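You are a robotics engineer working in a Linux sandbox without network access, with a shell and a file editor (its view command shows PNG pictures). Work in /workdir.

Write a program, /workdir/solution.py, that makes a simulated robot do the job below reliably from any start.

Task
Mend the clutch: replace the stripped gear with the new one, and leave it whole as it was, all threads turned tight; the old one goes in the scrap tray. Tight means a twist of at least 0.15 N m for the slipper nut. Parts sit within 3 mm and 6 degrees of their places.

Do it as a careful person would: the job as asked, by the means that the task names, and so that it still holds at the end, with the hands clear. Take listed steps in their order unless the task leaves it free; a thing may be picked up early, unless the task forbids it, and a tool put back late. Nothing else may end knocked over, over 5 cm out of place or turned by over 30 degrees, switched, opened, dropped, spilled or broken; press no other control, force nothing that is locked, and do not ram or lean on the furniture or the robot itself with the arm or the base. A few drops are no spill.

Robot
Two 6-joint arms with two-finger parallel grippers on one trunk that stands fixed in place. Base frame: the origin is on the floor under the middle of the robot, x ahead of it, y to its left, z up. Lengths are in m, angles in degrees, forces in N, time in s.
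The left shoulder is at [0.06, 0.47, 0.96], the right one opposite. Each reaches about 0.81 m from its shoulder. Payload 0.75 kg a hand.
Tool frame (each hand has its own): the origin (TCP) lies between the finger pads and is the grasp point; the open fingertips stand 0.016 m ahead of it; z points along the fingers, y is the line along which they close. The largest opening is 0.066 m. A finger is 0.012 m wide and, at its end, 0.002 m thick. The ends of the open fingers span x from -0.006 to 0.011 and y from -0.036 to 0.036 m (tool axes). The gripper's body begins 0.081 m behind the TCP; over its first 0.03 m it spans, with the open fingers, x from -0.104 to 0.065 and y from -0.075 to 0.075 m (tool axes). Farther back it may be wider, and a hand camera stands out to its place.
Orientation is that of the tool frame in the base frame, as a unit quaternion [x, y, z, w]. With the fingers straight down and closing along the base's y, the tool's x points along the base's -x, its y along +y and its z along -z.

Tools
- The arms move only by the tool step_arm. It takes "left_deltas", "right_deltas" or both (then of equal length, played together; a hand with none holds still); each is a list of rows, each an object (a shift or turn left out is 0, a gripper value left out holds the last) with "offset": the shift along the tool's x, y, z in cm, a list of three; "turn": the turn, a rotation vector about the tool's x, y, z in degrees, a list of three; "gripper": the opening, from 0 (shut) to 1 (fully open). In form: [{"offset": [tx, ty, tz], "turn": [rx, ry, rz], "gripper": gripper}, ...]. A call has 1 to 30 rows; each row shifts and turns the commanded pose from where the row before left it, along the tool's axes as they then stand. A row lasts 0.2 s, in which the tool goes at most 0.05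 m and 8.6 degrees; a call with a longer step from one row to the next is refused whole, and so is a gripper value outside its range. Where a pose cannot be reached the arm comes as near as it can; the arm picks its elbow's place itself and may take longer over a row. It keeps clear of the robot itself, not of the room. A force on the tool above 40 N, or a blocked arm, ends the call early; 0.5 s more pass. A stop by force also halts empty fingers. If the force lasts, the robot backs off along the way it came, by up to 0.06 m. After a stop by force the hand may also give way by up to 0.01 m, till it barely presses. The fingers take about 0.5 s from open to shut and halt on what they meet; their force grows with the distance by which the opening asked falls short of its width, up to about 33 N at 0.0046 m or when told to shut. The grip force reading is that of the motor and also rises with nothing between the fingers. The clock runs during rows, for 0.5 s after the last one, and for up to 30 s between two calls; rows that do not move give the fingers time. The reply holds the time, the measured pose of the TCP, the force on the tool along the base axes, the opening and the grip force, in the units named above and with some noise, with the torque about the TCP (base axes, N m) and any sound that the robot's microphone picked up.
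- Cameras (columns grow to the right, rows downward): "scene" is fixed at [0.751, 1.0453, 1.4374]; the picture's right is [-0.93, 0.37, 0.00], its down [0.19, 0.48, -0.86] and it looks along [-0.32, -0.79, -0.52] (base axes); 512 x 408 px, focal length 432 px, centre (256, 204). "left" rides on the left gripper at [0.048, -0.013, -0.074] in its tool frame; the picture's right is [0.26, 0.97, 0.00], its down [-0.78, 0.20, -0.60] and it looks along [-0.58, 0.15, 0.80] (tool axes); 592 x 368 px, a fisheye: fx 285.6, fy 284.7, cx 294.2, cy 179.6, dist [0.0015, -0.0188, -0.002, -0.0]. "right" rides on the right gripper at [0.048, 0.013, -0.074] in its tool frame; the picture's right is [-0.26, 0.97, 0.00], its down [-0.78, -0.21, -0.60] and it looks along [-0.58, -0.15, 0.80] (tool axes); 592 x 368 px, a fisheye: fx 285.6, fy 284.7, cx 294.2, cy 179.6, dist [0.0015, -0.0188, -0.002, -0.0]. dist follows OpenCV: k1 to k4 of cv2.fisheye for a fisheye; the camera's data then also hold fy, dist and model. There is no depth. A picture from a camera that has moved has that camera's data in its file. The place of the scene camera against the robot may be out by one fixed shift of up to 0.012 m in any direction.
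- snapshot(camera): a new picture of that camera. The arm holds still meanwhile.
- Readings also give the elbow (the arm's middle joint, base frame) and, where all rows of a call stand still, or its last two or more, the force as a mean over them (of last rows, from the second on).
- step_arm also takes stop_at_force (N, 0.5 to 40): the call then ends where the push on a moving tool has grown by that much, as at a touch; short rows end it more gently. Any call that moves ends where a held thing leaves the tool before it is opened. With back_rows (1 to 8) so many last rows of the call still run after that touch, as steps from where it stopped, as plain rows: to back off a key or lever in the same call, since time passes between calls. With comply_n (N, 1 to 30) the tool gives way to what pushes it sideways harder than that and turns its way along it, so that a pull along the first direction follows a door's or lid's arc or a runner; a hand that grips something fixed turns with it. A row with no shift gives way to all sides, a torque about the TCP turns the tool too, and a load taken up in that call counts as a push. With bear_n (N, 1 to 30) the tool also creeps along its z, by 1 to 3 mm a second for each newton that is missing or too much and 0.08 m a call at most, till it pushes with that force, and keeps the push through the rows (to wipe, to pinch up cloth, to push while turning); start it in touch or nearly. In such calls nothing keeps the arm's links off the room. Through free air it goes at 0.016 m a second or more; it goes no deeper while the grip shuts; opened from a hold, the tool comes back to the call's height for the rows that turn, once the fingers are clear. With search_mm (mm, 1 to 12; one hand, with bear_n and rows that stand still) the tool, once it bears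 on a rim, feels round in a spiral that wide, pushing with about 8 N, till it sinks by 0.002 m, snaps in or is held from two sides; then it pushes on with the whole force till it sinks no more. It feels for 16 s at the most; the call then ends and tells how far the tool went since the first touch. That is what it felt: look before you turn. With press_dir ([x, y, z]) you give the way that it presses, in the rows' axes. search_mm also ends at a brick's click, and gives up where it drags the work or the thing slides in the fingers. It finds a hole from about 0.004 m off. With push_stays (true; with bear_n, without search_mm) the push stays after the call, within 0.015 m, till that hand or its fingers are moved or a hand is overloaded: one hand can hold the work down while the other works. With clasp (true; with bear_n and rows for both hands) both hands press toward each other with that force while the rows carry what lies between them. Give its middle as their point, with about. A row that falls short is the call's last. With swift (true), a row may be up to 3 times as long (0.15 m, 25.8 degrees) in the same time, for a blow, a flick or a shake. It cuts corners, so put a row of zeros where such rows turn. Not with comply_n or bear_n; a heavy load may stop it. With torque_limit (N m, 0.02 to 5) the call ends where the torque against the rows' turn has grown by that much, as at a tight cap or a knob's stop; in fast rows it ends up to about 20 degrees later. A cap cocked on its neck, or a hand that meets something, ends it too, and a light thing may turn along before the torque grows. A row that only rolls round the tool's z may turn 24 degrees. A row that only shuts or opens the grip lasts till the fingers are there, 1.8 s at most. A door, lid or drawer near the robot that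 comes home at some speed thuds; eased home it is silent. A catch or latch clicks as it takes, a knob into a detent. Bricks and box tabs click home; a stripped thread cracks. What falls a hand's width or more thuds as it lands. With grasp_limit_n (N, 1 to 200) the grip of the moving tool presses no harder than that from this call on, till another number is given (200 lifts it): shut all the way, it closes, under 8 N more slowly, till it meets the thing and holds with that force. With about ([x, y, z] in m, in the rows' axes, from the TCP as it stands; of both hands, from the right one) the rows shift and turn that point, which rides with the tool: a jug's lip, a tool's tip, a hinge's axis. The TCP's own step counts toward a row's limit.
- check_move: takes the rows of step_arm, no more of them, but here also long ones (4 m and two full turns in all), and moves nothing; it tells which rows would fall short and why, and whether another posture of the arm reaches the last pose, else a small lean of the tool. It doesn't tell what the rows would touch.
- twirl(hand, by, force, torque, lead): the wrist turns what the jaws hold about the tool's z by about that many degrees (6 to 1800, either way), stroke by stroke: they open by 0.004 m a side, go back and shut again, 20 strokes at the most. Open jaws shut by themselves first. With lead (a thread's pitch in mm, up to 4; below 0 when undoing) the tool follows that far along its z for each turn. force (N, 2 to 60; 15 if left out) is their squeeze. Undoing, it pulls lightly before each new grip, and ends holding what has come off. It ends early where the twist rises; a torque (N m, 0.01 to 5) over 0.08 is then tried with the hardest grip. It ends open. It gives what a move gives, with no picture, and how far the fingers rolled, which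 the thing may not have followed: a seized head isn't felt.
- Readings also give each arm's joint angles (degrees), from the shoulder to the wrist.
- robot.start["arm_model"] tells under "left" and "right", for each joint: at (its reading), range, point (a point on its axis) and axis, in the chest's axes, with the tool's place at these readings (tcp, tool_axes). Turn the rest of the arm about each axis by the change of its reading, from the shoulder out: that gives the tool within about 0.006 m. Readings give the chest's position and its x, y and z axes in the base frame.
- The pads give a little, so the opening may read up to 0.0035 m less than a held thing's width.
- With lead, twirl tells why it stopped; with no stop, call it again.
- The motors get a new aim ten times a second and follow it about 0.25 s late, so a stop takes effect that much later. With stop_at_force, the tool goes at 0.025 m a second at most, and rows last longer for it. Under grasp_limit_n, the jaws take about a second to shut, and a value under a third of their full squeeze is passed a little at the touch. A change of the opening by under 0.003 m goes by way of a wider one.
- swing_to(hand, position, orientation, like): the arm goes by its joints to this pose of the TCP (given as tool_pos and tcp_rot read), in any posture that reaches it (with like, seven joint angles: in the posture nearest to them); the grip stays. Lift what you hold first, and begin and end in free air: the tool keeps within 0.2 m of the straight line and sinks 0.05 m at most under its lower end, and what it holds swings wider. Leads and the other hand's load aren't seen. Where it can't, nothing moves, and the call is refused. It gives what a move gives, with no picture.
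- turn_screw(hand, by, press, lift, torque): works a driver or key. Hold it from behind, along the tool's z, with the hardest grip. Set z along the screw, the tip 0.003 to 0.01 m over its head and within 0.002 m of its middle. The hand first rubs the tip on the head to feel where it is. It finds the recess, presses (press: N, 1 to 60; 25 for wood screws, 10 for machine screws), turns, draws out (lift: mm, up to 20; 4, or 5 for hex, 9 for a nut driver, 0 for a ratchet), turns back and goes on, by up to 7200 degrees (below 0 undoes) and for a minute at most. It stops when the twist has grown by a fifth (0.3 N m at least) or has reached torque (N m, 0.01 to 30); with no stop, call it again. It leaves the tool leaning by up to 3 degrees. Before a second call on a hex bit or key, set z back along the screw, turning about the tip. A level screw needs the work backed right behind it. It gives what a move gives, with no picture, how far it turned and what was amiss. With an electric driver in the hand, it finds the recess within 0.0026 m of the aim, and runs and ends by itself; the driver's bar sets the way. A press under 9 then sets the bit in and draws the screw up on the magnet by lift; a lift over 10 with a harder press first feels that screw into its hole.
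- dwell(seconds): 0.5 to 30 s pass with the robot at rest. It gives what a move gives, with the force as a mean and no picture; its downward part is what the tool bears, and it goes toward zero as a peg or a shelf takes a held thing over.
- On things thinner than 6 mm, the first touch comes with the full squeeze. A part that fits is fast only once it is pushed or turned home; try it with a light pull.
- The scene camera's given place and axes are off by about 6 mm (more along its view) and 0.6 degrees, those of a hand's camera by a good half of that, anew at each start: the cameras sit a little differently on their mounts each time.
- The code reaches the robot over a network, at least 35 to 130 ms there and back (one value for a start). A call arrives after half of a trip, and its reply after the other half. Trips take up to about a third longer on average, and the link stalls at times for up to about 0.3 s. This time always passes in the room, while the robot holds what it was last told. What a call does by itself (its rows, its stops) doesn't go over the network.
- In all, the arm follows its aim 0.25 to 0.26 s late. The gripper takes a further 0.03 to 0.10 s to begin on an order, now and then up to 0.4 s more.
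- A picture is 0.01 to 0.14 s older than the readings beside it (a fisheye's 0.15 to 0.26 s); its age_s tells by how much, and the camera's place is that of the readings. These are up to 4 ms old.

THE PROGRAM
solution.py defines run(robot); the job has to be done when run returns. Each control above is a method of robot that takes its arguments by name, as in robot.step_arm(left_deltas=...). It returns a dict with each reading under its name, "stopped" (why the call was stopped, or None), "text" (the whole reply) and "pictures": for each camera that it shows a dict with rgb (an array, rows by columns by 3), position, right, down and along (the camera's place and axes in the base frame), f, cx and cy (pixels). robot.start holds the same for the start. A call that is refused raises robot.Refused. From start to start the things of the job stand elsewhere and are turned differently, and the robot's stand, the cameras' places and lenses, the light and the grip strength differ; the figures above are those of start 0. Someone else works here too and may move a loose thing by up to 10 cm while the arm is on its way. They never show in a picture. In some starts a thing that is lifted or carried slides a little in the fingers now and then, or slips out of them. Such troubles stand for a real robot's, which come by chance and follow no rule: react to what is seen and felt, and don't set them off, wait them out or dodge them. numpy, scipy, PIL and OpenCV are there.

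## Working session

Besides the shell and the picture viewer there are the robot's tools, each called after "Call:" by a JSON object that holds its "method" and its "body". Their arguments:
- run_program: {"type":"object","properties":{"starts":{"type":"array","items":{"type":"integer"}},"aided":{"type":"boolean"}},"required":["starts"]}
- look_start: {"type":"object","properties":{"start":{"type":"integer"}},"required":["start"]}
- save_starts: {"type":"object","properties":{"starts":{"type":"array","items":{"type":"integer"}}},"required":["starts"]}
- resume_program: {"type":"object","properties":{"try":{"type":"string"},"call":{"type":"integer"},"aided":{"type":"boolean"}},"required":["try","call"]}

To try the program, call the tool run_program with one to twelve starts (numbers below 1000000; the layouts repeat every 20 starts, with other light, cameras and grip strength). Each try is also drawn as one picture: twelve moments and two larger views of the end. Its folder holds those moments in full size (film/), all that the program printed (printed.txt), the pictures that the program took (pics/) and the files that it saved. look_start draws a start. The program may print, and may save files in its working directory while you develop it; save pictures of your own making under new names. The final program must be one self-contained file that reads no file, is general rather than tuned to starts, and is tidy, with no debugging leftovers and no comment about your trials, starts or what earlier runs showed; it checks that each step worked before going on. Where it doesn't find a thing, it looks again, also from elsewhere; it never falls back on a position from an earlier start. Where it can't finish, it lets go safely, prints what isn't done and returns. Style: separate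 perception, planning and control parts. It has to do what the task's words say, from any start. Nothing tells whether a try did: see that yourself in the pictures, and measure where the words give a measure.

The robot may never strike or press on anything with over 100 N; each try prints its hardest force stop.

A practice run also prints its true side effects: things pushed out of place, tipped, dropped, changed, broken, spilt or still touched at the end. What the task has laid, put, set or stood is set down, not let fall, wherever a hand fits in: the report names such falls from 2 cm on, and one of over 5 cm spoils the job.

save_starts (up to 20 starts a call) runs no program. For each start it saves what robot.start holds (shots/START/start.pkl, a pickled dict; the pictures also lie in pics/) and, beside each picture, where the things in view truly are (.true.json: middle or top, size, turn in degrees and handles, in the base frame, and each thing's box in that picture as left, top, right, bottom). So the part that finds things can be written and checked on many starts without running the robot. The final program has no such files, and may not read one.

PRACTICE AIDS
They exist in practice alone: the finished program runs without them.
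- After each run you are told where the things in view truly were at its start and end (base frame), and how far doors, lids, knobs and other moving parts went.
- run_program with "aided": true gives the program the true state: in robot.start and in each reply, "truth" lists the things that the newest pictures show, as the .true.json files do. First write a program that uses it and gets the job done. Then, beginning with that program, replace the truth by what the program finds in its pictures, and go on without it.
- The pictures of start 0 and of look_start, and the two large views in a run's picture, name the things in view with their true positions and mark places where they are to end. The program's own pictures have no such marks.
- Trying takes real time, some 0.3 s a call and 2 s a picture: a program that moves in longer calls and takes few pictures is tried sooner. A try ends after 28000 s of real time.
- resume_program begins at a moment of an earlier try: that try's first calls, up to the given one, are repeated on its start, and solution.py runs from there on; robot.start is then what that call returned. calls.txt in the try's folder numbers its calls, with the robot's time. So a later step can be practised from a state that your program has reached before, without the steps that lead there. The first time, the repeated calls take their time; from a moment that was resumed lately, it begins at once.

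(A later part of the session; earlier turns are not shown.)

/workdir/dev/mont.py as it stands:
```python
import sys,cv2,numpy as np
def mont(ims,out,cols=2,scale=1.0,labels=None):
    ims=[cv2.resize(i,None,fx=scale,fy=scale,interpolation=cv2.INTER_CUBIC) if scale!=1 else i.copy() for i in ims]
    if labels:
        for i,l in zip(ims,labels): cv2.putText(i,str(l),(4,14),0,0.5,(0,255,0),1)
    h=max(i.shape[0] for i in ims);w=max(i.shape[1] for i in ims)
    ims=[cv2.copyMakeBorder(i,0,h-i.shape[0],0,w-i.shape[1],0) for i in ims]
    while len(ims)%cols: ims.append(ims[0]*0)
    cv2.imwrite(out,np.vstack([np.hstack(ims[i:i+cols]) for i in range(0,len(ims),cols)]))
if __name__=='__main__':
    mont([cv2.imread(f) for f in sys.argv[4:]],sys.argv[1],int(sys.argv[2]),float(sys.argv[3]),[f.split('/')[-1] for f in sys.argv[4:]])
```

```bash
cd /workdir && cat src/d_planning.py src/e_control.py
```

```text
# ======================================================================
# Planning
# ======================================================================

SHAFT, BENCH, TRAY = "on the shaft", "on the bench", "in the scrap tray"
HOVER = 35.0            # height over a grasp from which the hand takes its last look
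TRAVEL_HEIGHT = 155.0   # tool height at which what it holds clears the shaft

Hold = namedtuple("Hold", "linkage lean")
Hold.__doc__ = "Which arm carries a part, and how far its hand leans."


def jaw_opening(part):
    return min(part.width + 14, WIDEST)


def grasp_pose(part, place, yaw, lean=0.0):
    """Tool pose for a part that stands at a place."""
    height = part.grip_height + 4 * np.sin(np.radians(abs(lean)))
    return shift(*place) @ shift(z=height) @ downward(yaw, lean) @ shift(*-FINGERTIP)


def viewpoint(linkage, target, distance, spin=0.0, lean=0.0, slant=0.0):
    """A tool pose from which the camera has the target in front of the fingers."""
    sight = linkage.mount[:3, 3] + distance * unit(linkage.mount[:3, 2] + (0, 0, 0.5))
    for lean in range(int(lean), 41, 5):
        tool = (shift(*target) @ downward(bearing(linkage.outward(target)), lean)
                @ turn(x=slant) @ turn(z=-spin) @ shift(*-sight))
        tool[2, 3] = max(tool[2, 3], TRAVEL_HEIGHT)
        if linkage.stretch(tool) < 0.97:
            break
    return linkage.drawn_in(tool)


def resting_pose(linkage):
    """High up before the arm's own shoulder, clear of the work."""
    shoulder = -linkage.outward(np.zeros(2))
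    yaw = -30 * np.sign(shoulder[1])
    return shift(*shoulder, 320) @ turn(z=yaw) @ shift(x=230) @ downward()


class Bench:
    """What is known to lie where, and the choices that follow from it."""

    CELL, HALF = 5.0, 500.0

    def __init__(self, gearbox, worker, helper):
        self.gearbox, self.tray = gearbox, None
        self.stack = [OLD_GEAR, *CLAMPING_PARTS]
        self.loose = {}
        self.holds = [Hold(linkage, lean) for linkage in (worker, helper) for lean in (0, 10, 20)]
        self.holds += [Hold(worker, 30), Hold(helper, 30)]
        self.cells = grid(self.HALF, self.CELL) + (*gearbox[:2, 3], 0)
        self.votes = np.zeros(self.cells.shape[:2])
        self.room = np.zeros(self.votes.shape, np.float32)

    def shaft(self, height):
        return carry(self.gearbox, (0, 0, height))

    def in_tray(self, points, margin=0.0):
        if self.tray is None:
            return np.zeros(np.shape(points)[:-1], bool)
        return np.abs(carry(inverse(self.tray), points)[..., :2]).max(axis=-1) < TRAY_HALF + margin

    def on_base(self, points, margin=0.0):
        local = carry(inverse(self.gearbox), points)[..., :2]
        return np.all((local > BASE_CORNERS[0, :2] - margin) & (local < BASE_CORNERS[2, :2] + margin), axis=-1)

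    def floor(self, place):
        """Height of what a part at this place rests on."""
        point = np.array([*place[:2], 0])
        return TRAY_FLOOR if self.in_tray(point) else BASE_CORNERS[0, 2] if self.on_base(point) else 0.0

    def whereabouts(self, part):
        return SHAFT if part in self.stack else TRAY if self.in_tray(self.loose[part][:3, 3], -20) else BENCH

    def map_wood(self, view):
        """Add the bare wood that a view shows; `room` is the distance from all that is not bench."""
        steep = length(self.cells[..., :2] - view.eye[:2, 3]) < 2 * view.eye[2, 3]
        seen = steep & view.sees(self.cells, discs=[disc for disc in self.obstacles(None) if disc[3] > 5])
        self.votes += seen * (view.at(view.likeness("wood"), self.cells) - 0.35)
        free = np.uint8((self.votes > 0) | self.on_base(self.cells, 15) | self.in_tray(self.cells, 15))
        for part, pose in self.loose.items():
            free |= length(self.cells - pose[:3, 3]) < part.radius + 10
        free = cv2.morphologyEx(free, cv2.MORPH_CLOSE, np.ones((5, 5)))
        self.room = self.CELL * (cv2.distanceTransform(free, cv2.DIST_L2, 5)
                                 - cv2.distanceTransform(1 - free, cv2.DIST_L2, 5))

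    def room_at(self, points):
        return View.pick(self.room, (points[..., :2] - self.cells[0, 0, :2]) / self.CELL)

    def obstacles(self, but):
        """The things of the job as upright cylinders (x, y, top, radius)."""
        def placed(pose, points, radii):
            return np.column_stack([carry(pose, points), np.broadcast_to(radii, len(points))])

        bulk = np.vstack([GEARBOX_DISCS, (0, 0, 72, OLD_GEAR.radius), (0, 0, SHAFT_TOP + 6, NUT.radius)])
        found = [placed(self.gearbox, bulk[:, :3], bulk[:, 3]),
                 placed(self.gearbox, polygon_edges(BASE_CORNERS, 14)[0], 2.0)]
        if self.tray is not None:
            rim = carry(turn(z=45), circle((TRAY_HALF - 2) * np.sqrt(2), TRAY_RIM, 4))
            found.append(placed(self.tray, polygon_edges(rim, 12)[0], 2.0))
        found += [placed(pose, [(0, 0, part.height)], part.radius)
                  for part, pose in self.loose.items() if part != but]
        return np.vstack(found)

    def grasp(self, part, place, hold):
        """The roomiest tool pose for a part at a place, and its merit; None if there is none."""
        obstacles, best = self.obstacles(part), None
        finger = np.vstack([polygon_edges(FINGER_OUTLINE, 3, closed=False)[0], FINGER_ROOT])
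        finger = finger + (0, jaw_opening(part) / 2, 0)
        hand = np.vstack([finger, finger * (1, -1, 1), HAND_BODY])
        widest = 60 if hold.lean else 135
        for spin in range(-widest, widest + 1, 15):
            tool = grasp_pose(part, place, bearing(hold.linkage.outward(place)) + spin, hold.lean)
            if hold.linkage.stretch(shift(z=HOVER) @ tool) > 0.97:
                continue
            points = carry(tool, hand)
            gap = np.maximum(length(points[:, None, :2] - obstacles[:, :2]) - obstacles[:, 3],
                             points[:, 2:] - obstacles[:, 2]).min()
            merit = 2 * min(gap, 10) + 0.4 * min(self.room_at(points).min(), 20) - 0.03 * abs(spin)
            if gap > 1.0 and (best is None or merit > best[1]):
                best = tool, merit
        return best

    def is_free(self, part, spots):
        """Whether a part can stand at each spot with room for the fingers."""
        obstacles = self.obstacles(part)
        gaps = (length(spots[..., None, :2] - obstacles[:, :2]) - obstacles[:, 3]).min(axis=-1)
        return ((gaps > part.radius + 20) & (self.room_at(spots) > part.radius + 15)
                & ~self.in_tray(spots) & ~self.on_base(spots))

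    def free_spot(self, part, holds, near):
        """A free spot near a point that suits all the holds, or None."""
        spots = self.cells[::2, ::2].reshape(-1, 3)
        spots = spots[self.room_at(spots) > 0]
        spots = spots[self.is_free(part, spots[:, None] + circle(5, count=4)).all(axis=1)]
        costs = 0.1 * length(spots[:, :2] - near[:2]) + 0.3 * np.maximum(80 - self.room_at(spots), 0)
        choices = []
        for index in np.argsort(costs):
            spot = spots[index]
            straight = [grasp_pose(part, spot, bearing(linkage.outward(spot)), lean) for linkage, lean in holds]
            if any(hold.linkage.stretch(shift(z=HOVER) @ tool) > 0.96 for hold, tool in zip(holds, straight)):
                continue
            grasps = [self.grasp(part, spot, hold) for hold in holds]
            if all(grasps):
                choices.append((min(merit for _, merit in grasps) - costs[index], index))
            if len(choices) == 40:
                break
        return spots[max(choices)[1]] if choices else None

    def holds_at(self, part, place):
        return [hold for hold in self.holds if self.grasp(part, place, hold)]

    def next_leg(self, part, goal, holds):
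        """Which of the holds takes a part toward its goal, and where it sets it down (None: on the shaft)."""
        if goal == TRAY:
            place = carry(self.tray, (0, 0, TRAY_FLOOR))
            finals = self.holds_at(part, place)
        else:
            place, finals = None, self.holds[:1]
        for hold in holds:
            if hold in finals and goal != BENCH:
                return hold, place
        for final in finals:
            for hold in holds:
                spot = self.free_spot(part, {hold, final}, self.shaft(0) if place is None else place)
                if spot is not None:
                    return hold, spot
        for final in finals:
            for hold in reversed(holds):
                spot = self.free_spot(part, [hold], -final.linkage.outward(np.zeros(2)))
                if spot is not None:
                    return hold, spot
        raise Mishap(f"no hand has a way to put the {part.name} {goal}")


# ======================================================================
# Control
# ======================================================================


class Arm:
    """Moves one soft-jointed arm to true poses in the bench frame."""

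    def __init__(self, robot, side):
        self.robot, self.side = robot, side
        self.linkage = Linkage(robot.start, side)
        self.calibrated = False
        self.bias = np.zeros(6)                                 # how far each joint rests off its aim
        self.slack = np.array([0.3, 0.6, 0.5, 0.25, 0.2, 0.3])  # how far friction makes it trail
        self.held = None
        self.note(robot.start)
        self.command = self.linkage.chain(self.joints)[0]

    @property
    def tool(self):
        return self.linkage.tool(self.joints)

    def note(self, reply):
        self.joints = self.linkage.read(reply)
        self.opening = 1000 * reply[self.side + "_opening"]
        self.torque = reply[self.side + "_wrist_torque"][2]

    def play(self, steps, opening=None, **options):
        """Send tool-frame steps as rows; returns why the robot stopped, if it did."""
        rows = [{"offset": (step[:3] / 10).tolist(), "turn": step[3:].tolist()} for step in steps]
        if opening is not None:
            rows[0]["gripper"] = float(opening / WIDEST)
        stopped = None
        for first in range(0, len(rows), 30):
            try:
                reply = self.robot.step_arm(**{self.side + "_deltas": rows[first:first + 30]}, **options)
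            except self.robot.Refused as refusal:
                raise Mishap(f"a move was refused: {refusal}") from refusal
            self.note(reply)
            stopped = reply["stopped"]
            if stopped:
                self.command = self.linkage.chain(self.joints)[0]
                break
            for step in steps[first:first + 30]:
                self.command = self.command @ twist(step)
        return stopped

    def glide(self, goal, pace=35.0, pause=0, extra=0.0, opening=None):
        """Go straight to a pose, aiming each joint beyond it by its friction."""
        target = self.linkage.joints_for(goal, self.joints)
        travel = target - self.joints
        first = self.linkage.solve(self.command, self.joints)
        last = target + self.bias + extra + np.clip(2 * travel, -self.slack, self.slack)
        start, end = self.command[:3, 3], self.linkage.chain(last)[0][:3, 3]
        count = int(length(end - start) / pace) + 1
        while True:
            poses = [self.linkage.chain(joints)[0] for joints in line(first, last, count + 1)[1:]]
            for pose, point in zip(poses, line(start, end, count + 1)[1:]):
                pose[:3, 3] = point
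            steps = [untwist(inverse(a) @ b) for a, b in zip([self.command] + poses, poses)]
            turning = max(length(step[3:]) for step in steps)
            if turning < 8:
                break
            count = int(count * turning / 8) + 1
        stopped = self.play(steps + [np.zeros(6)] * pause, opening)
        if self.held and abs(self.opening - self.held.width) > 3:
            raise Mishap(f"the {self.held.name} has left the fingers")
        if stopped:
            raise Mishap(f"the {self.side} arm stopped: {stopped}")
        return travel, target - self.joints

    def move(self, goal, pace=35.0, pause=0, opening=None):
        """Glide through free air, and learn the joints' friction from where they stop."""
        travel, short = self.glide(goal, pace, pause, opening=opening)
        lesson = 0.2 * np.clip(short, -1, 1) * (np.abs(travel) > 1)
        self.bias = self.bias + lesson
        self.slack = np.clip(self.slack + 0.5 * lesson * np.sign(travel), 0.1, 1.2)

    def settle(self, goal, tolerance=0.4):
        """Nudge the tool till it stands at a pose."""
        extra = np.zeros(6)
        for attempt in range(20):
            gap = self.linkage.gap(goal @ shift(*FINGERTIP), self.tool @ shift(*FINGERTIP))
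            if max(length(gap[:2]), abs(gap[2]) / 1.5, length(gap[3:]) / 4) < tolerance * (1 + attempt / 15):
                return
            extra = 0.9 * extra + 0.3 * self.glide(goal, 5.0, extra=extra)[1]
        raise Mishap(f"the {self.side} hand stays {length(gap[:3]):.1f} mm off its goal")

    def rise(self, height):
        """Go straight up to a tool height, and draw in where the arm is too short for that."""
        for level, pace in ((min(height, self.tool[2, 3] + HOVER), 10.0), (height, 35.0)):
            if level > self.tool[2, 3] + 3:
                self.move(self.linkage.drawn_in(shift(z=level - self.tool[2, 3]) @ self.tool), pace)

    def travel(self, goal, opening=None):
        """Go to a pose, by way of the travelling height unless it is near at hand."""
        gap = self.linkage.gap(goal, self.tool)
        if length(gap[:2]) > 15 or length(gap[3:]) > 20:
            self.rise(TRAVEL_HEIGHT)
            if goal[2, 3] < TRAVEL_HEIGHT - 3:
                self.move(self.linkage.drawn_in(shift(z=TRAVEL_HEIGHT - goal[2, 3]) @ goal), opening=opening)
        self.move(goal, 25.0, pause=2, opening=opening)

    def feel_down(self, goal, beyond=8.0):
        """Lower the tool to a pose and beyond till something bears it; returns its height over the pose."""
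        height = self.tool[2, 3] - goal[2, 3]
        for level in np.arange(height - 2.5, -beyond - 2.5, -2.5):
            self.glide(shift(z=level) @ goal, 3.0)
            before, height = height, self.tool[2, 3] - goal[2, 3]
            if height - level > 2.5 and before - height < 0.8:
                self.glide(shift(z=height) @ goal, 5.0)
                break
        return height

    def roll(self, angle, sink=0.0, rate=22.0, **options):
        """Roll about the tool's z, clockwise as seen from above; returns why it stopped, if it did."""
        count = int(abs(angle) / rate) + 1
        return self.play([np.array([0, 0, sink, 0, 0, angle]) / count] * count, **options)

    def open(self, opening):
        self.held = None
        self.play([np.zeros(6)] * 3, opening)

    def grip(self, part, force=25):
        self.play([np.zeros(6)] * 4, 0.0, grasp_limit_n=force)
        if abs(self.opening - part.width) > 2.5:
            found = self.opening
            self.open(max(jaw_opening(part), min(found + 8, WIDEST)))
            raise Mishap(f"the fingers closed to {found:.0f} mm, which is not the {part.name}'s width")
        self.held = part

    def view(self):
        picture = self.robot.snapshot(camera=self.side)["pictures"][self.side]
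        return View(picture, self.linkage, self.joints, self.opening)
```

```bash
cd /workdir && cat src/f_task.py src/z_dev.py dev/lib.py
```

```text
# ======================================================================
# The job
# ======================================================================

STROKE = 316.0          # the turn of the wrist between two grips on the nut
THREAD_PITCH = 1.0
THREAD_LENGTH = 5.8     # how far the nut rises till it is free
TIGHT = 0.24            # N m beyond the wrist's own friction; the job asks for 0.15
TRIES = 3
CALIBRATION_VIEWS = (   # distance, spin, lean, slant
    (220, 0, 10, 0), (200, -50, 0, 12), (190, -110, 0, 0), (200, 0, -12, 0),
    (200, 60, 0, -12), (190, 130, 0, 0), (230, 90, 15, 0), (230, -80, 15, 0), (190, 30, 0, 0))


def retrying(step, recover):
    """Carry out a step; after a mishap, recover and try again a few times."""
    for tries_left in reversed(range(TRIES)):
        try:
            return step()
        except Mishap as mishap:
            if not tries_left:
                raise
            print(f"Trying again, because {mishap}.")
            recover()


class Mechanic:
    """Takes the clutch apart and rebuilds it, checking each step by sight or touch."""

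    def __init__(self, robot):
        self.arms = {side: Arm(robot, side) for side in ("left", "right")}
        self.arm = self.worker = self.arms["left"]
        self.bench = None
        self.in_hand = None     # pose of the held part in the tool frame

    # ---------------------------------------------------------- getting one's bearings

    def spot_gearbox(self):
        """Look over the bench with either hand till the gearbox shows."""
        for reach, swing, yaw in ((320, 55, 30), (400, 65, 30), (280, 30, 0), (440, 45, 30)):
            for arm in self.arms.values():
                shoulder = -arm.linkage.outward(np.zeros(2))
                inward = -np.sign(shoulder[1])
                self.take_turn(arm)
                arm.travel(shift(*shoulder, 300) @ turn(z=inward * swing) @ shift(x=reach)
                           @ downward(inward * (yaw - swing)), WIDEST)
                gearbox = find_gearbox(arm.view(), [OLD_GEAR, *CLAMPING_PARTS], UNCALIBRATED_SPREAD)
                if gearbox is not None:
                    return gearbox
        raise Mishap("the gearbox is nowhere to be seen")

    def take_turn(self, arm):
        """Send the other arm to rest, so that this one has the bench to itself."""
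        self.arm = arm
        for other in self.arms.values():
            if other is not arm:
                self.rest(other)

    @staticmethod
    def rest(arm):
        pose = resting_pose(arm.linkage)
        if length(arm.tool[:3, 3] - pose[:3, 3]) > 50:
            arm.rise(pose[2, 3] - 40)
            arm.travel(pose)

    def calibrate(self, arm, gearbox, stack):
        """View the gearbox from several sides, and correct the arm so that it stands at the given pose."""
        boxes, fingers, target = [], [], carry(gearbox, (10, 0, 45))
        for distance, *angles in CALIBRATION_VIEWS:
            arm.travel(viewpoint(arm.linkage, target, distance, *angles), WIDEST)
            view = arm.view()
            fingers += [fit for fit in [fit_fingers(view)] if fit.support > 0.8]
            found = find_gearbox(view, stack, UNCALIBRATED_SPREAD)
            if found is not None:
                fit = fit_gearbox(view, found, 3 * np.array(UNCALIBRATED_SPREAD), stack, reaches=(3,))
                if fit.support > SURE:
                    boxes.append(fit)
                    target = carry(fit.pose, (10, 0, 45))
            if len(boxes) >= 6 and fingers:
                break
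        while len(boxes) >= 3 and fingers:
            seen, disagreement = calibrate(arm.linkage, boxes, fingers)
            if disagreement.max() < 10:
                gearbox = levelled(seen) if arm is self.worker else gearbox
                arm.linkage.base = gearbox @ inverse(seen) @ arm.linkage.base
                arm.calibrated = True
                for fit in boxes:
                    fit.view.place()
                return gearbox, [fit.view for fit in boxes]
            boxes.pop(disagreement.argmax())
        raise Mishap(f"the {arm.side} camera's views of the gearbox do not agree")

    def survey(self):
        for arm in self.arms.values():
            arm.rise(300)
        gearbox = self.spot_gearbox()
        self.worker, helper = sorted(self.arms.values(), key=lambda arm: length(arm.linkage.outward(gearbox[:, 3])))
        self.take_turn(self.worker)
        gearbox, views = self.calibrate(self.worker, gearbox, [OLD_GEAR, *CLAMPING_PARTS])
        self.bench = Bench(gearbox, self.worker.linkage, helper.linkage)
        for view in views:
            self.take_stock(view)
        self.search(lambda view: self.bench.tray is not None and NEW_GEAR in self.bench.loose,
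                    gearbox[:3, 3], "the scrap tray or the new gear", least=3)

    def use(self, linkage):
        """Give the work to an arm, calibrating it first if need be."""
        arm = self.arms[linkage.side]
        self.take_turn(arm)
        if not arm.calibrated:
            self.calibrate(arm, self.bench.gearbox, self.bench.stack)
        return arm

    # ---------------------------------------------------------- keeping track

    def take_stock(self, view):
        """Bring the places of the tray and of the loose parts up to date."""
        bench = self.bench
        tray = find_tray(view)
        if tray is not None:
            bench.tray = tray
        for part in (OLD_GEAR, NEW_GEAR, *CLAMPING_PARTS):
            if part not in bench.stack and part != self.arm.held:
                self.sight(view, part)
        bench.map_wood(view)

    def sight(self, view, part):
        """Look for a loose part, first where it was; True if it is seen."""
        bench, known = self.bench, self.bench.loose.get(part)
        if known is None:
            fit = find_part(view, part, view.eye[:2, 3], 300)
        elif view.sees(carry(known, circle(part.radius, part.height)), discs=bench.obstacles(part)).all():
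            fit = (find_part(view, part, known[:2, 3], 12, bench.floor(known[:3, 3]))
                   or find_part(view, part, known[:2, 3], 130))
        else:
            fit = None
        if fit:
            bench.loose[part] = fit.pose
        return bool(fit)

    def search(self, found, around, name, least=1):
        """Look at a place, then all round it, till a view shows what is sought."""
        arm = self.arm
        outward = bearing(arm.linkage.outward(around))
        ring = [(0, 0), (170, 0), (200, -45), (170, 60), (280, -25), (150, -100), (150, 130), (120, 180), (280, 20)]
        for count, (radius, angle) in enumerate(ring, 1):
            target = carry(shift(*around[:2]) @ turn(z=outward + angle), (radius, 0, 0))
            arm.travel(viewpoint(arm.linkage, target, 270, np.clip(angle, -60, 60)), None if arm.held else WIDEST)
            view = arm.view()
            self.take_stock(view)
            if count >= least and found(view):
                return
        raise Mishap(f"{name} is nowhere to be seen")

    def track_gearbox(self, view):
        """Measure the gearbox anew; True if it still stands about where it stood."""
        bench, hiding = self.bench, []
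        before = levelled(bench.gearbox)
        if self.arm.held:
            hiding = part_discs(self.arm.held, inverse(before) @ view.tool @ self.in_hand, 3.0)
        stack = [part for part in bench.stack if part != NUT]
        if NUT in bench.stack:
            hiding += part_discs(NUT, shift(z=NUT.seat + 3), 3.0)
        fit = fit_gearbox(view, before, STANDING_SPREAD, stack, hiding)
        if fit.support > SURE:
            bench.gearbox = fit.pose
        return fit.support > SURE

    def refind_gearbox(self):
        def found(view):
            gearbox = find_gearbox(view, self.bench.stack, STANDING_SPREAD)
            if gearbox is not None:
                self.bench.gearbox = gearbox
            return gearbox is not None

        self.search(found, self.bench.shaft(0), "the gearbox")

    def over_shaft(self, part, opening=None):
        """Bring the working hand over the shaft, measure the gearbox and return the view."""
        arm, bench = self.use(self.worker.linkage), self.bench
        for _ in range(3):
            arm.travel(grasp_pose(part, bench.shaft(SHAFT_TOP + 14), self.shaft_yaw()), opening)
            view = arm.view()
            if self.track_gearbox(view):
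                return view
            self.refind_gearbox()
        raise Mishap("the gearbox cannot be measured from above")

    def shaft_yaw(self):
        """The hand's yaw at the shaft: its fingers close across the line to the pinion."""
        yaw = heading(self.bench.gearbox) - 10
        spin = wrapped(yaw - bearing(self.worker.linkage.outward(self.bench.shaft(0))))
        return yaw if abs(spin) < 120 else yaw + 180

    def height_on_shaft(self, view, part):
        """How far above its seat a part is seen on the shaft; None if it is not there."""
        play = 0.1 + (part.bore - 3) / 2
        fits = [fit_part(view, part, shift(*self.bench.shaft(part.seat + rise)), (play, play, 1.5, 0.5, 0.5, 0.1), 1)
                for rise in (0, 3, 6)]
        best = max(fits, key=lambda fit: fit.support)
        return best.pose[2, 3] - self.bench.shaft(part.seat)[2] if best.support > SURE else None

    # ---------------------------------------------------------- taking and putting

    def seize(self, part, place, tool):
        """Close on a part that stands at a place, and note how it lies in the hand."""
        arm = self.arm
        arm.settle(tool)
        arm.grip(part)
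        self.in_hand = inverse(arm.tool) @ shift(*place) @ turn(z=heading(tool) + 180)
        self.in_hand[1, 3] = 0

    def take_from_shaft(self, part):
        view = self.over_shaft(part, jaw_opening(part))
        arm, bench = self.arm, self.bench
        if self.height_on_shaft(view, part) is None:
            raise Mishap(f"the {part.name} is not seen on the shaft")
        place = bench.shaft(part.seat + THREAD_LENGTH * (part == NUT))
        tool = grasp_pose(part, place, self.shaft_yaw())
        arm.move(shift(z=part.height) @ tool, 8.0)
        self.seize(part, place, tool)
        clear = SHAFT_TOP + 6 - place[2]
        for height in np.linspace(0, clear, int(clear / 6) + 2)[1:]:
            arm.glide(shift(z=height) @ tool, 3.0)
            if tool[2, 3] + height - arm.tool[2, 3] > 6:
                arm.glide(tool, 3.0)
                arm.open(jaw_opening(part))
                raise Mishap(f"the {part.name} does not slide off the shaft")
        bench.stack.remove(part)

    def take_from_bench(self, part, goal):
        """Pick up a loose part, with a last look from close by; returns the hold."""
        bench = self.bench
        for _ in range(TRIES):
            self.locate(part)
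            place = bench.loose[part][:3, 3]
            hold, _ = bench.next_leg(part, goal, bench.holds_at(part, place))
            arm = self.use(hold.linkage)
            grasp = bench.grasp(part, place, hold)
            if grasp is None:
                continue
            arm.travel(shift(z=HOVER) @ grasp[0], max(jaw_opening(part), 2 * part.radius))
            self.confirm(part)
            moved = bench.loose[part][:3, 3] - place
            if length(moved) < 5:
                break
        else:
            raise Mishap(f"the {part.name} is not found in one place twice")
        tool = shift(*moved) @ grasp[0]
        arm.move(shift(z=part.height) @ tool, 8.0, opening=jaw_opening(part))
        arm.settle(shift(z=2) @ tool, 1.0)
        touching = shift(z=part.discs[-1][1] - part.grip_height) @ tool
        level = arm.feel_down(touching)
        if abs(level) > 4:
            raise Mishap(f"the fingers touched {level:.0f} mm from the height of the bench")
        self.seize(part, place + moved + (0, 0, level), shift(z=level) @ tool)
        del bench.loose[part]
        arm.glide(shift(z=HOVER) @ tool, 8.0)
        return hold

    def confirm(self, part):
        """Look at a loose part from where the hand is, and search for it if it has gone."""
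        last = self.bench.loose[part][:3, 3]
        if not self.sight(self.arm.view(), part):
            del self.bench.loose[part]
            self.locate(part, last)

    def locate(self, part, around=None):
        if part not in self.bench.loose:
            self.search(lambda view: part in self.bench.loose,
                        self.arm.tool[:3, 3] if around is None else around, f"the {part.name}")

    def set_down(self, part, goal, hold):
        """Set the held part down on the bench or in the tray, after a look at the spot."""
        arm, bench = self.arm, self.bench
        for _ in range(TRIES):
            _, spot = bench.next_leg(part, goal, [hold])
            for_tray = bench.in_tray(spot)
            tool = bench.grasp(part, spot, hold)[0]
            arm.travel(arm.linkage.drawn_in(shift(z=TRAVEL_HEIGHT - tool[2, 3]) @ tool))
            self.take_stock(arm.view())
            if length(bench.tray[:2, 3] - spot[:2]) < 5 if for_tray else bench.is_free(part, spot):
                break
        else:
            raise Mishap(f"no spot stays free for the {part.name}")
        arm.move(shift(z=HOVER) @ tool, 20.0)
        arm.move(shift(z=5) @ tool, 6.0)
        level = arm.feel_down(tool)
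        if abs(level) > 7:
            raise Mishap(f"the {part.name} touched down {level:.0f} mm from the height expected")
        arm.open(min(jaw_opening(part), part.width + 9))
        bench.loose[part] = shift(*spot)
        arm.move(shift(z=HOVER) @ tool, 8.0, pause=2)
        self.confirm(part)

    def measure_held(self, view, part):
        fit = fit_part(view, part, view.tool @ self.in_hand, (2, 0.3, 0.5, 0.5, 1.5, 0.1), 2)
        if fit.support < SURE:
            raise Mishap(f"the {part.name} does not lie in the fingers as it was taken")
        self.in_hand = inverse(view.tool) @ fit.pose

    def put_on_shaft(self, part):
        """Slide the held part down the shaft till it rests on its seat."""
        arm, bench = self.arm, self.bench
        seat = part.seat + THREAD_LENGTH * (part == NUT)
        for aside in [(0, 0, 0), (0, 0, 0), *circle(1.0, count=6)]:
            self.measure_held(self.over_shaft(part), part)
            tip = shift(*bench.shaft(SHAFT_TOP)) @ turn(z=self.shaft_yaw()) @ shift(*aside) @ inverse(self.in_hand)
            arm.settle(shift(z=3) @ tip, 0.3)
            seated = shift(z=seat - SHAFT_TOP) @ tip
            level = arm.feel_down(seated)
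            if level < 2.0:
                break
            arm.glide(shift(z=6) @ tip, 3.0)
        else:
            raise Mishap(f"the {part.name} stops {level:.0f} mm above its seat")
        arm.open(jaw_opening(part))
        bench.stack.append(part)
        arm.move(shift(z=10) @ tip, 8.0)
        height = self.height_on_shaft(self.over_shaft(part), part)
        if height is None or abs(height - seat + part.seat) > 3:
            raise Mishap(f"the {part.name} is not seen on its seat")

    def bring(self, part, goal):
        """Take a part to its goal, by way of the bench where one hold cannot do it."""
        bench = self.bench
        for _ in range(TRIES):
            if (part in bench.stack or part in bench.loose) and bench.whereabouts(part) == goal:
                return
            if part in bench.stack:
                hold = bench.holds[0]
                self.take_from_shaft(part)
            else:
                hold = self.take_from_bench(part, goal)
            if goal == SHAFT and hold == bench.holds[0]:
                self.put_on_shaft(part)
            else:
                self.set_down(part, goal, hold)
        raise Mishap(f"the {part.name} does not get {goal}")

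    # ---------------------------------------------------------- the nut

    def wind_up(self, sense):
        """Turn the open hand back for a stroke (sense 1 tightens); returns the nut's height over its seat."""
        arm = self.arm
        arm.open(jaw_opening(NUT))
        spin = wrapped(heading(arm.tool) + 180 - bearing(arm.linkage.outward(self.bench.shaft(0))))
        arm.roll(spin - sense * STROKE / 2)
        arm.play([np.zeros(6)])
        view = arm.view()
        height = self.height_on_shaft(view, NUT) if self.track_gearbox(view) else None
        if height is None:
            raise Mishap("the nut is not seen on the shaft")
        return height

    def grip_nut(self, height, force):
        """Grip the nut with the wrist's axis on the shaft's."""
        arm = self.arm
        place = self.bench.shaft(NUT.seat + np.clip(height, 0, THREAD_LENGTH) + 1.5 + FINGERTIP[2])
        arm.settle(shift(*place) @ downward(heading(arm.tool) + 180))
        arm.grip(NUT, force)

    def unscrew(self):
        self.over_shaft(NUT, jaw_opening(NUT))
        spare = 1
        for _ in range(16):
            height = self.wind_up(-1)
            if height > THREAD_LENGTH - 0.7:
                if not spare:
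                    return
                spare -= 1
            self.grip_nut(height, 200 if height < 1 else 20)
            self.arm.roll(-STROKE, -THREAD_PITCH)
        raise Mishap("the nut does not rise off its thread")

    def tighten(self):
        self.over_shaft(NUT, jaw_opening(NUT))
        arm, idle = self.arm, []
        for _ in range(16):
            height = self.wind_up(1)
            self.grip_nut(height, 200 if height < 2.5 else 20)
            left = STROKE
            if height > 1.8:
                arm.roll(STROKE, 2 * THREAD_PITCH)
                idle.append(arm.torque)
                continue
            while left > 0:
                step = 10 if arm.torque - np.median(idle) < 0.05 else 3
                arm.roll(step, step / 360 * THREAD_PITCH)
                left -= step
                if arm.torque - np.median(idle) > TIGHT:
                    arm.open(jaw_opening(NUT))
                    height = self.height_on_shaft(self.over_shaft(NUT), NUT)
                    if height is None or height > 1.5:
                        raise Mishap("the nut is tight above its seat")
                    return
        raise Mishap("the nut does not come tight")

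    # ---------------------------------------------------------- the whole

    def recover(self):
        """Empty the hand without dropping anything, and lift it clear."""
        arm = self.arm
        arm.play([np.zeros(6)] * 3)
        part = arm.held
        if part and part not in self.bench.stack and abs(arm.opening - part.width) < 3:
            arm.rise(TRAVEL_HEIGHT)
            self.set_down(part, BENCH, Hold(arm.linkage, 0))
        elif part:
            arm.open(jaw_opening(part))
        arm.rise(TRAVEL_HEIGHT)

    def steps(self):
        yield "find the gearbox, the new gear and the scrap tray", self.survey
        yield "unscrew the slipper nut", self.unscrew
        moves = [(part, BENCH) for part in reversed(CLAMPING_PARTS)]
        moves += [(OLD_GEAR, TRAY)] + [(part, SHAFT) for part in (NEW_GEAR, *CLAMPING_PARTS)]
        for part, goal in moves:
            yield f"put the {part.name} {goal}", lambda part=part, goal=goal: self.bring(part, goal)
        yield "tighten the slipper nut", self.tighten

    def mend(self):
        steps = list(self.steps())
        try:
            while steps:
                retrying(steps[0][1], self.recover)
                steps.pop(0)
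            print("The clutch is mended.")
        except Mishap as mishap:
            print(f"Stopping, because {mishap}. Not done: {'; '.join(name for name, _ in steps)}.")
            self.recover()
        self.rest(self.arm)


def run(robot):
    Mechanic(robot).mend()


# ---- development wrapper: traces calls and saves the views
import pickle as _pk, time as _time, traceback as _tb
np.set_printoptions(precision=2, suppress=True, linewidth=200)
_S = dict(n=0, t=0, truth=[], views=[], calls=[], depth=0, where=[])
_T = open('trace.txt', 'w')
_print = print
def _log(*a): _print('%4d %6.1f' % (_S['n'], _S['t']), ' ' * _S['depth'], *a, file=_T, flush=True)
def print(*a): _log('PRINT', *a); _print(_S['n'], *a)
def _f(x):
    if isinstance(x, Part): return x.name
    if isinstance(x, Hold): return '%s/%d' % (x.linkage.side, x.lean)
    if isinstance(x, Fit): return 'Fit(%s %.2f)' % (untwist(x.pose), x.support)
    if isinstance(x, View): return 'v%d' % x.index
    if isinstance(x, (Arm, Linkage)): return x.side
    if isinstance(x, np.ndarray): return str(x[:3, 3] if x.shape == (4, 4) else x)
    if isinstance(x, (float, np.floating)): return '%.2f' % x
    if isinstance(x, (tuple, list)): return '(' + ','.join(map(_f, x[:4])) + ')'
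    return str(x) if isinstance(x, (str, int, bool, np.bool_, type(None))) else ''
def _wrap(owner, name, enter=False, more=None):
    fn = owner[name] if isinstance(owner, dict) else owner.__dict__.get(name)
    if fn is None or isinstance(fn, staticmethod): return
    def w(*a, **k):
        n = _S['n']
        if enter: _log('>', name, *map(_f, a))
        _S['depth'] += 1; _S['where'].append(name)
        try: r = fn(*a, **k)
        finally: _S['depth'] -= 1; _S['where'].pop()
        if not enter or more: _log(name, *map(_f, a[:4]), '->', _f(r), '[%d]' % (_S['n'] - n), more(*a) if more else '')
        return r
    if isinstance(owner, dict): owner[name] = w
    else: setattr(owner, name, w)
for _n in 'survey calibrate search refind_gearbox take_from_shaft take_from_bench set_down put_on_shaft bring unscrew tighten recover turn_upright inspect'.split(): _wrap(Mechanic, _n, True)
_wrap(Mechanic, 'height_on_shaft')
_wrap(Mechanic, 'track_gearbox', more=lambda m, v: '%s %s' % (untwist(m.bench.gearbox), m.bench.shaft(113)))
_wrap(Mechanic, 'measure_held', more=lambda m, *a: untwist(m.in_hand @ turn(y=180)))
_wrap(Mechanic, 'seize', more=lambda m, *a: '%s o=%.1f' % (untwist(m.in_hand @ turn(y=180)), m.arm.opening))
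_wrap(Mechanic, 'take_stock', more=lambda m, *a: 'tray %s ' % _f(m.bench.tray) + ' '.join('%s%s' % (p.colour, np.round(q[:3, 3])) for p, q in m.bench.loose.items()))
_wrap(Mechanic, 'confirm', more=lambda m, p, *a: _f(m.bench.loose.get(p)))
_wrap(Arm, 'settle', more=lambda a, g, *r: a.linkage.gap(a.tool, g))
_wrap(Arm, 'feel_down', more=lambda a, g, *r: a.linkage.gap(a.tool, g))
_wrap(Arm, 'roll', more=lambda a, *r: 'T=%.2f o=%.1f q6=%.1f %s' % (a.torque, a.opening, a.joints[5], _f(a.tool)))
_cal = calibrate
def calibrate(K, b, f):
    r = _cal(K, b, f); _log('cal', K.offsets, untwist(inverse(K.given_mount) @ K.mount), untwist(r[0]), r[1], len(f)); return r
_view = Arm.view
def _v(a):
    v = _view(a); v.index = len(_S['views']); K = a.linkage; m = _S['m']; b = m.bench
    pic = dict(_S['pic']); pic['rgb'] = cv2.imencode('.png', pic['rgb'])[1]
    _S['views'].append(dict(pic=pic, side=a.side, joints=v.joints, opening=v.opening, cal=(K.offsets, K.mount, K.base), truth=_S['truth'], n=_S['n'], where='/'.join(_S['where']),
        held=a.held and a.held.name, in_hand=m.in_hand, gearbox=b and b.gearbox, tray=b and b.tray, stack=b and [p.name for p in b.stack], loose=b and {p.name: q for p, q in b.loose.items()}))
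    for t in _S['truth'] or []:
        key = (tuple(t.get('centre', t.get('top', ()))), t.get('tilt')); old = _S.setdefault('seen', {}).get(t['name'])
        if old and (np.abs(np.subtract(old[0], key[0])).max() > 0.0015 or abs((old[1] or 0) - (key[1] or 0)) > 1):
            _log('   TRUTH v%d' % v.index, t['name'], np.array(key[0]) * 1000 - (0, 0, 850), 'tilt', key[1]); old = None
        if not old: _S['seen'][t['name']] = key
    return v
Arm.view = _v
_glide = Arm.glide
def _g(a, goal, *r, **k):
    q0 = a.joints
    try: return _glide(a, goal, *r, **k)
    finally: _S['calls'].append(dict(n=_S['n'], side=a.side, where='/'.join(_S['where']), goal=goal, tool=a.tool, q0=q0, q=a.joints, cmd=a.command, bias=a.bias, slack=a.slack, F=_S['last'][a.side + '_ft_force'], o=a.opening))
Arm.glide = _g
class _Robot:
    def __init__(s, r): s.r = r; s.start = r.start; s.Refused = r.Refused
    def __getattr__(s, name):
        def call(**k):
            r = getattr(s.r, name)(**k); _S['n'] += 1; _S['t'] = r.get('time_s', _S['t'])
            if name == 'snapshot': _S['pic'] = r['pictures'][k['camera']]; _S['truth'] = r.get('truth')
            else: _S['last'] = r
            snd = {k: v for k, v in r.items() if 'sound' in k or 'heard' in k}
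            if r.get('stopped') or snd: _log('STOP', r.get('stopped'), snd)
            return r
        return call
def run(robot):
    t0 = _time.time(); _S['last'] = robot.start
    try:
        m = _S['m'] = Mechanic(_Robot(robot))
        globals().get('_experiment', Mechanic.mend)(m)
    except Exception:
        _log(_tb.format_exc()); _print(_tb.format_exc()[-600:])
    finally:
        _log('END real %.0f cpu %.0f views %d' % (_time.time() - t0, _time.process_time(), len(_S['views'])))
        _pk.dump(dict(start=dict(robot.start), views=_S['views'], calls=_S['calls'], cal={s: (a.linkage.offsets, a.linkage.mount, a.linkage.base) for s, a in _S['m'].arms.items()}), open('log.pkl', 'wb'))
import sys,glob,pickle,types,os
os.environ['OMP_NUM_THREADS']='1'
sys.path.insert(0,'/workdir/dev')
from mont import mont
S=types.ModuleType('S');sys.modules['S']=S
for f in sorted(glob.glob('/workdir/src/[a-y]*.py')): exec(compile(open(f).read(),f,'exec'),S.__dict__)
from S import *
np.set_printoptions(precision=2,suppress=True,linewidth=200)
def oldlog(run,start=None):
    L=pickle.load(open(f'/workdir/runs/{run}/log.pkl','rb'))
    st=pickle.load(open('/workdir/shots/%s/start.pkl'%run.split('start')[1],'rb'))
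    K=Linkage(st,'left');V=[]
    for tag,cam,snap,last in L:
        if cam!='left' or 'left' not in snap.get('pictures',{}): continue
        v=View(snap['pictures']['left'],K,K.read(last),1000*last['left_opening']);v.tag=tag;v.truth={t['name']:t for t in snap.get('truth',[])};V.append(v)
    return K,V
def draw(v,centre,size=200,z=3,pts=(),marks=None,gamma=1):
    c=np.round(centre)-size//2
    M=np.float32([[z,0,-c[0]*z+(z-1)/2],[0,z,-c[1]*z+(z-1)/2]])
    im=np.uint8(np.clip(cv2.warpAffine(255*(v.rgb[...,::-1]/255)**gamma*(0.8+0.2*v.open[...,None]),M,(size*z,size*z),flags=cv2.INTER_CUBIC),0,255)).copy()
    f=lambda p:tuple(np.int32(np.round((M[:,:2]@p+M[:,2])*8)))
    if marks is not None:
        for p in marks.pixels: cv2.circle(im,f(p),10,(255,0,255),-1,cv2.LINE_AA,3)
    for p in (v.project(pts) if len(pts) else ()): cv2.circle(im,f(p),7,(0,255,0),-1,cv2.LINE_AA,3)
    return im
NAMES={'stripped gear':OLD_GEAR,'new gear':NEW_GEAR,'pressure plate':PLATE,'slipper spring':SPRING,'spring retainer':RETAINER,'slipper nut':NUT}
```

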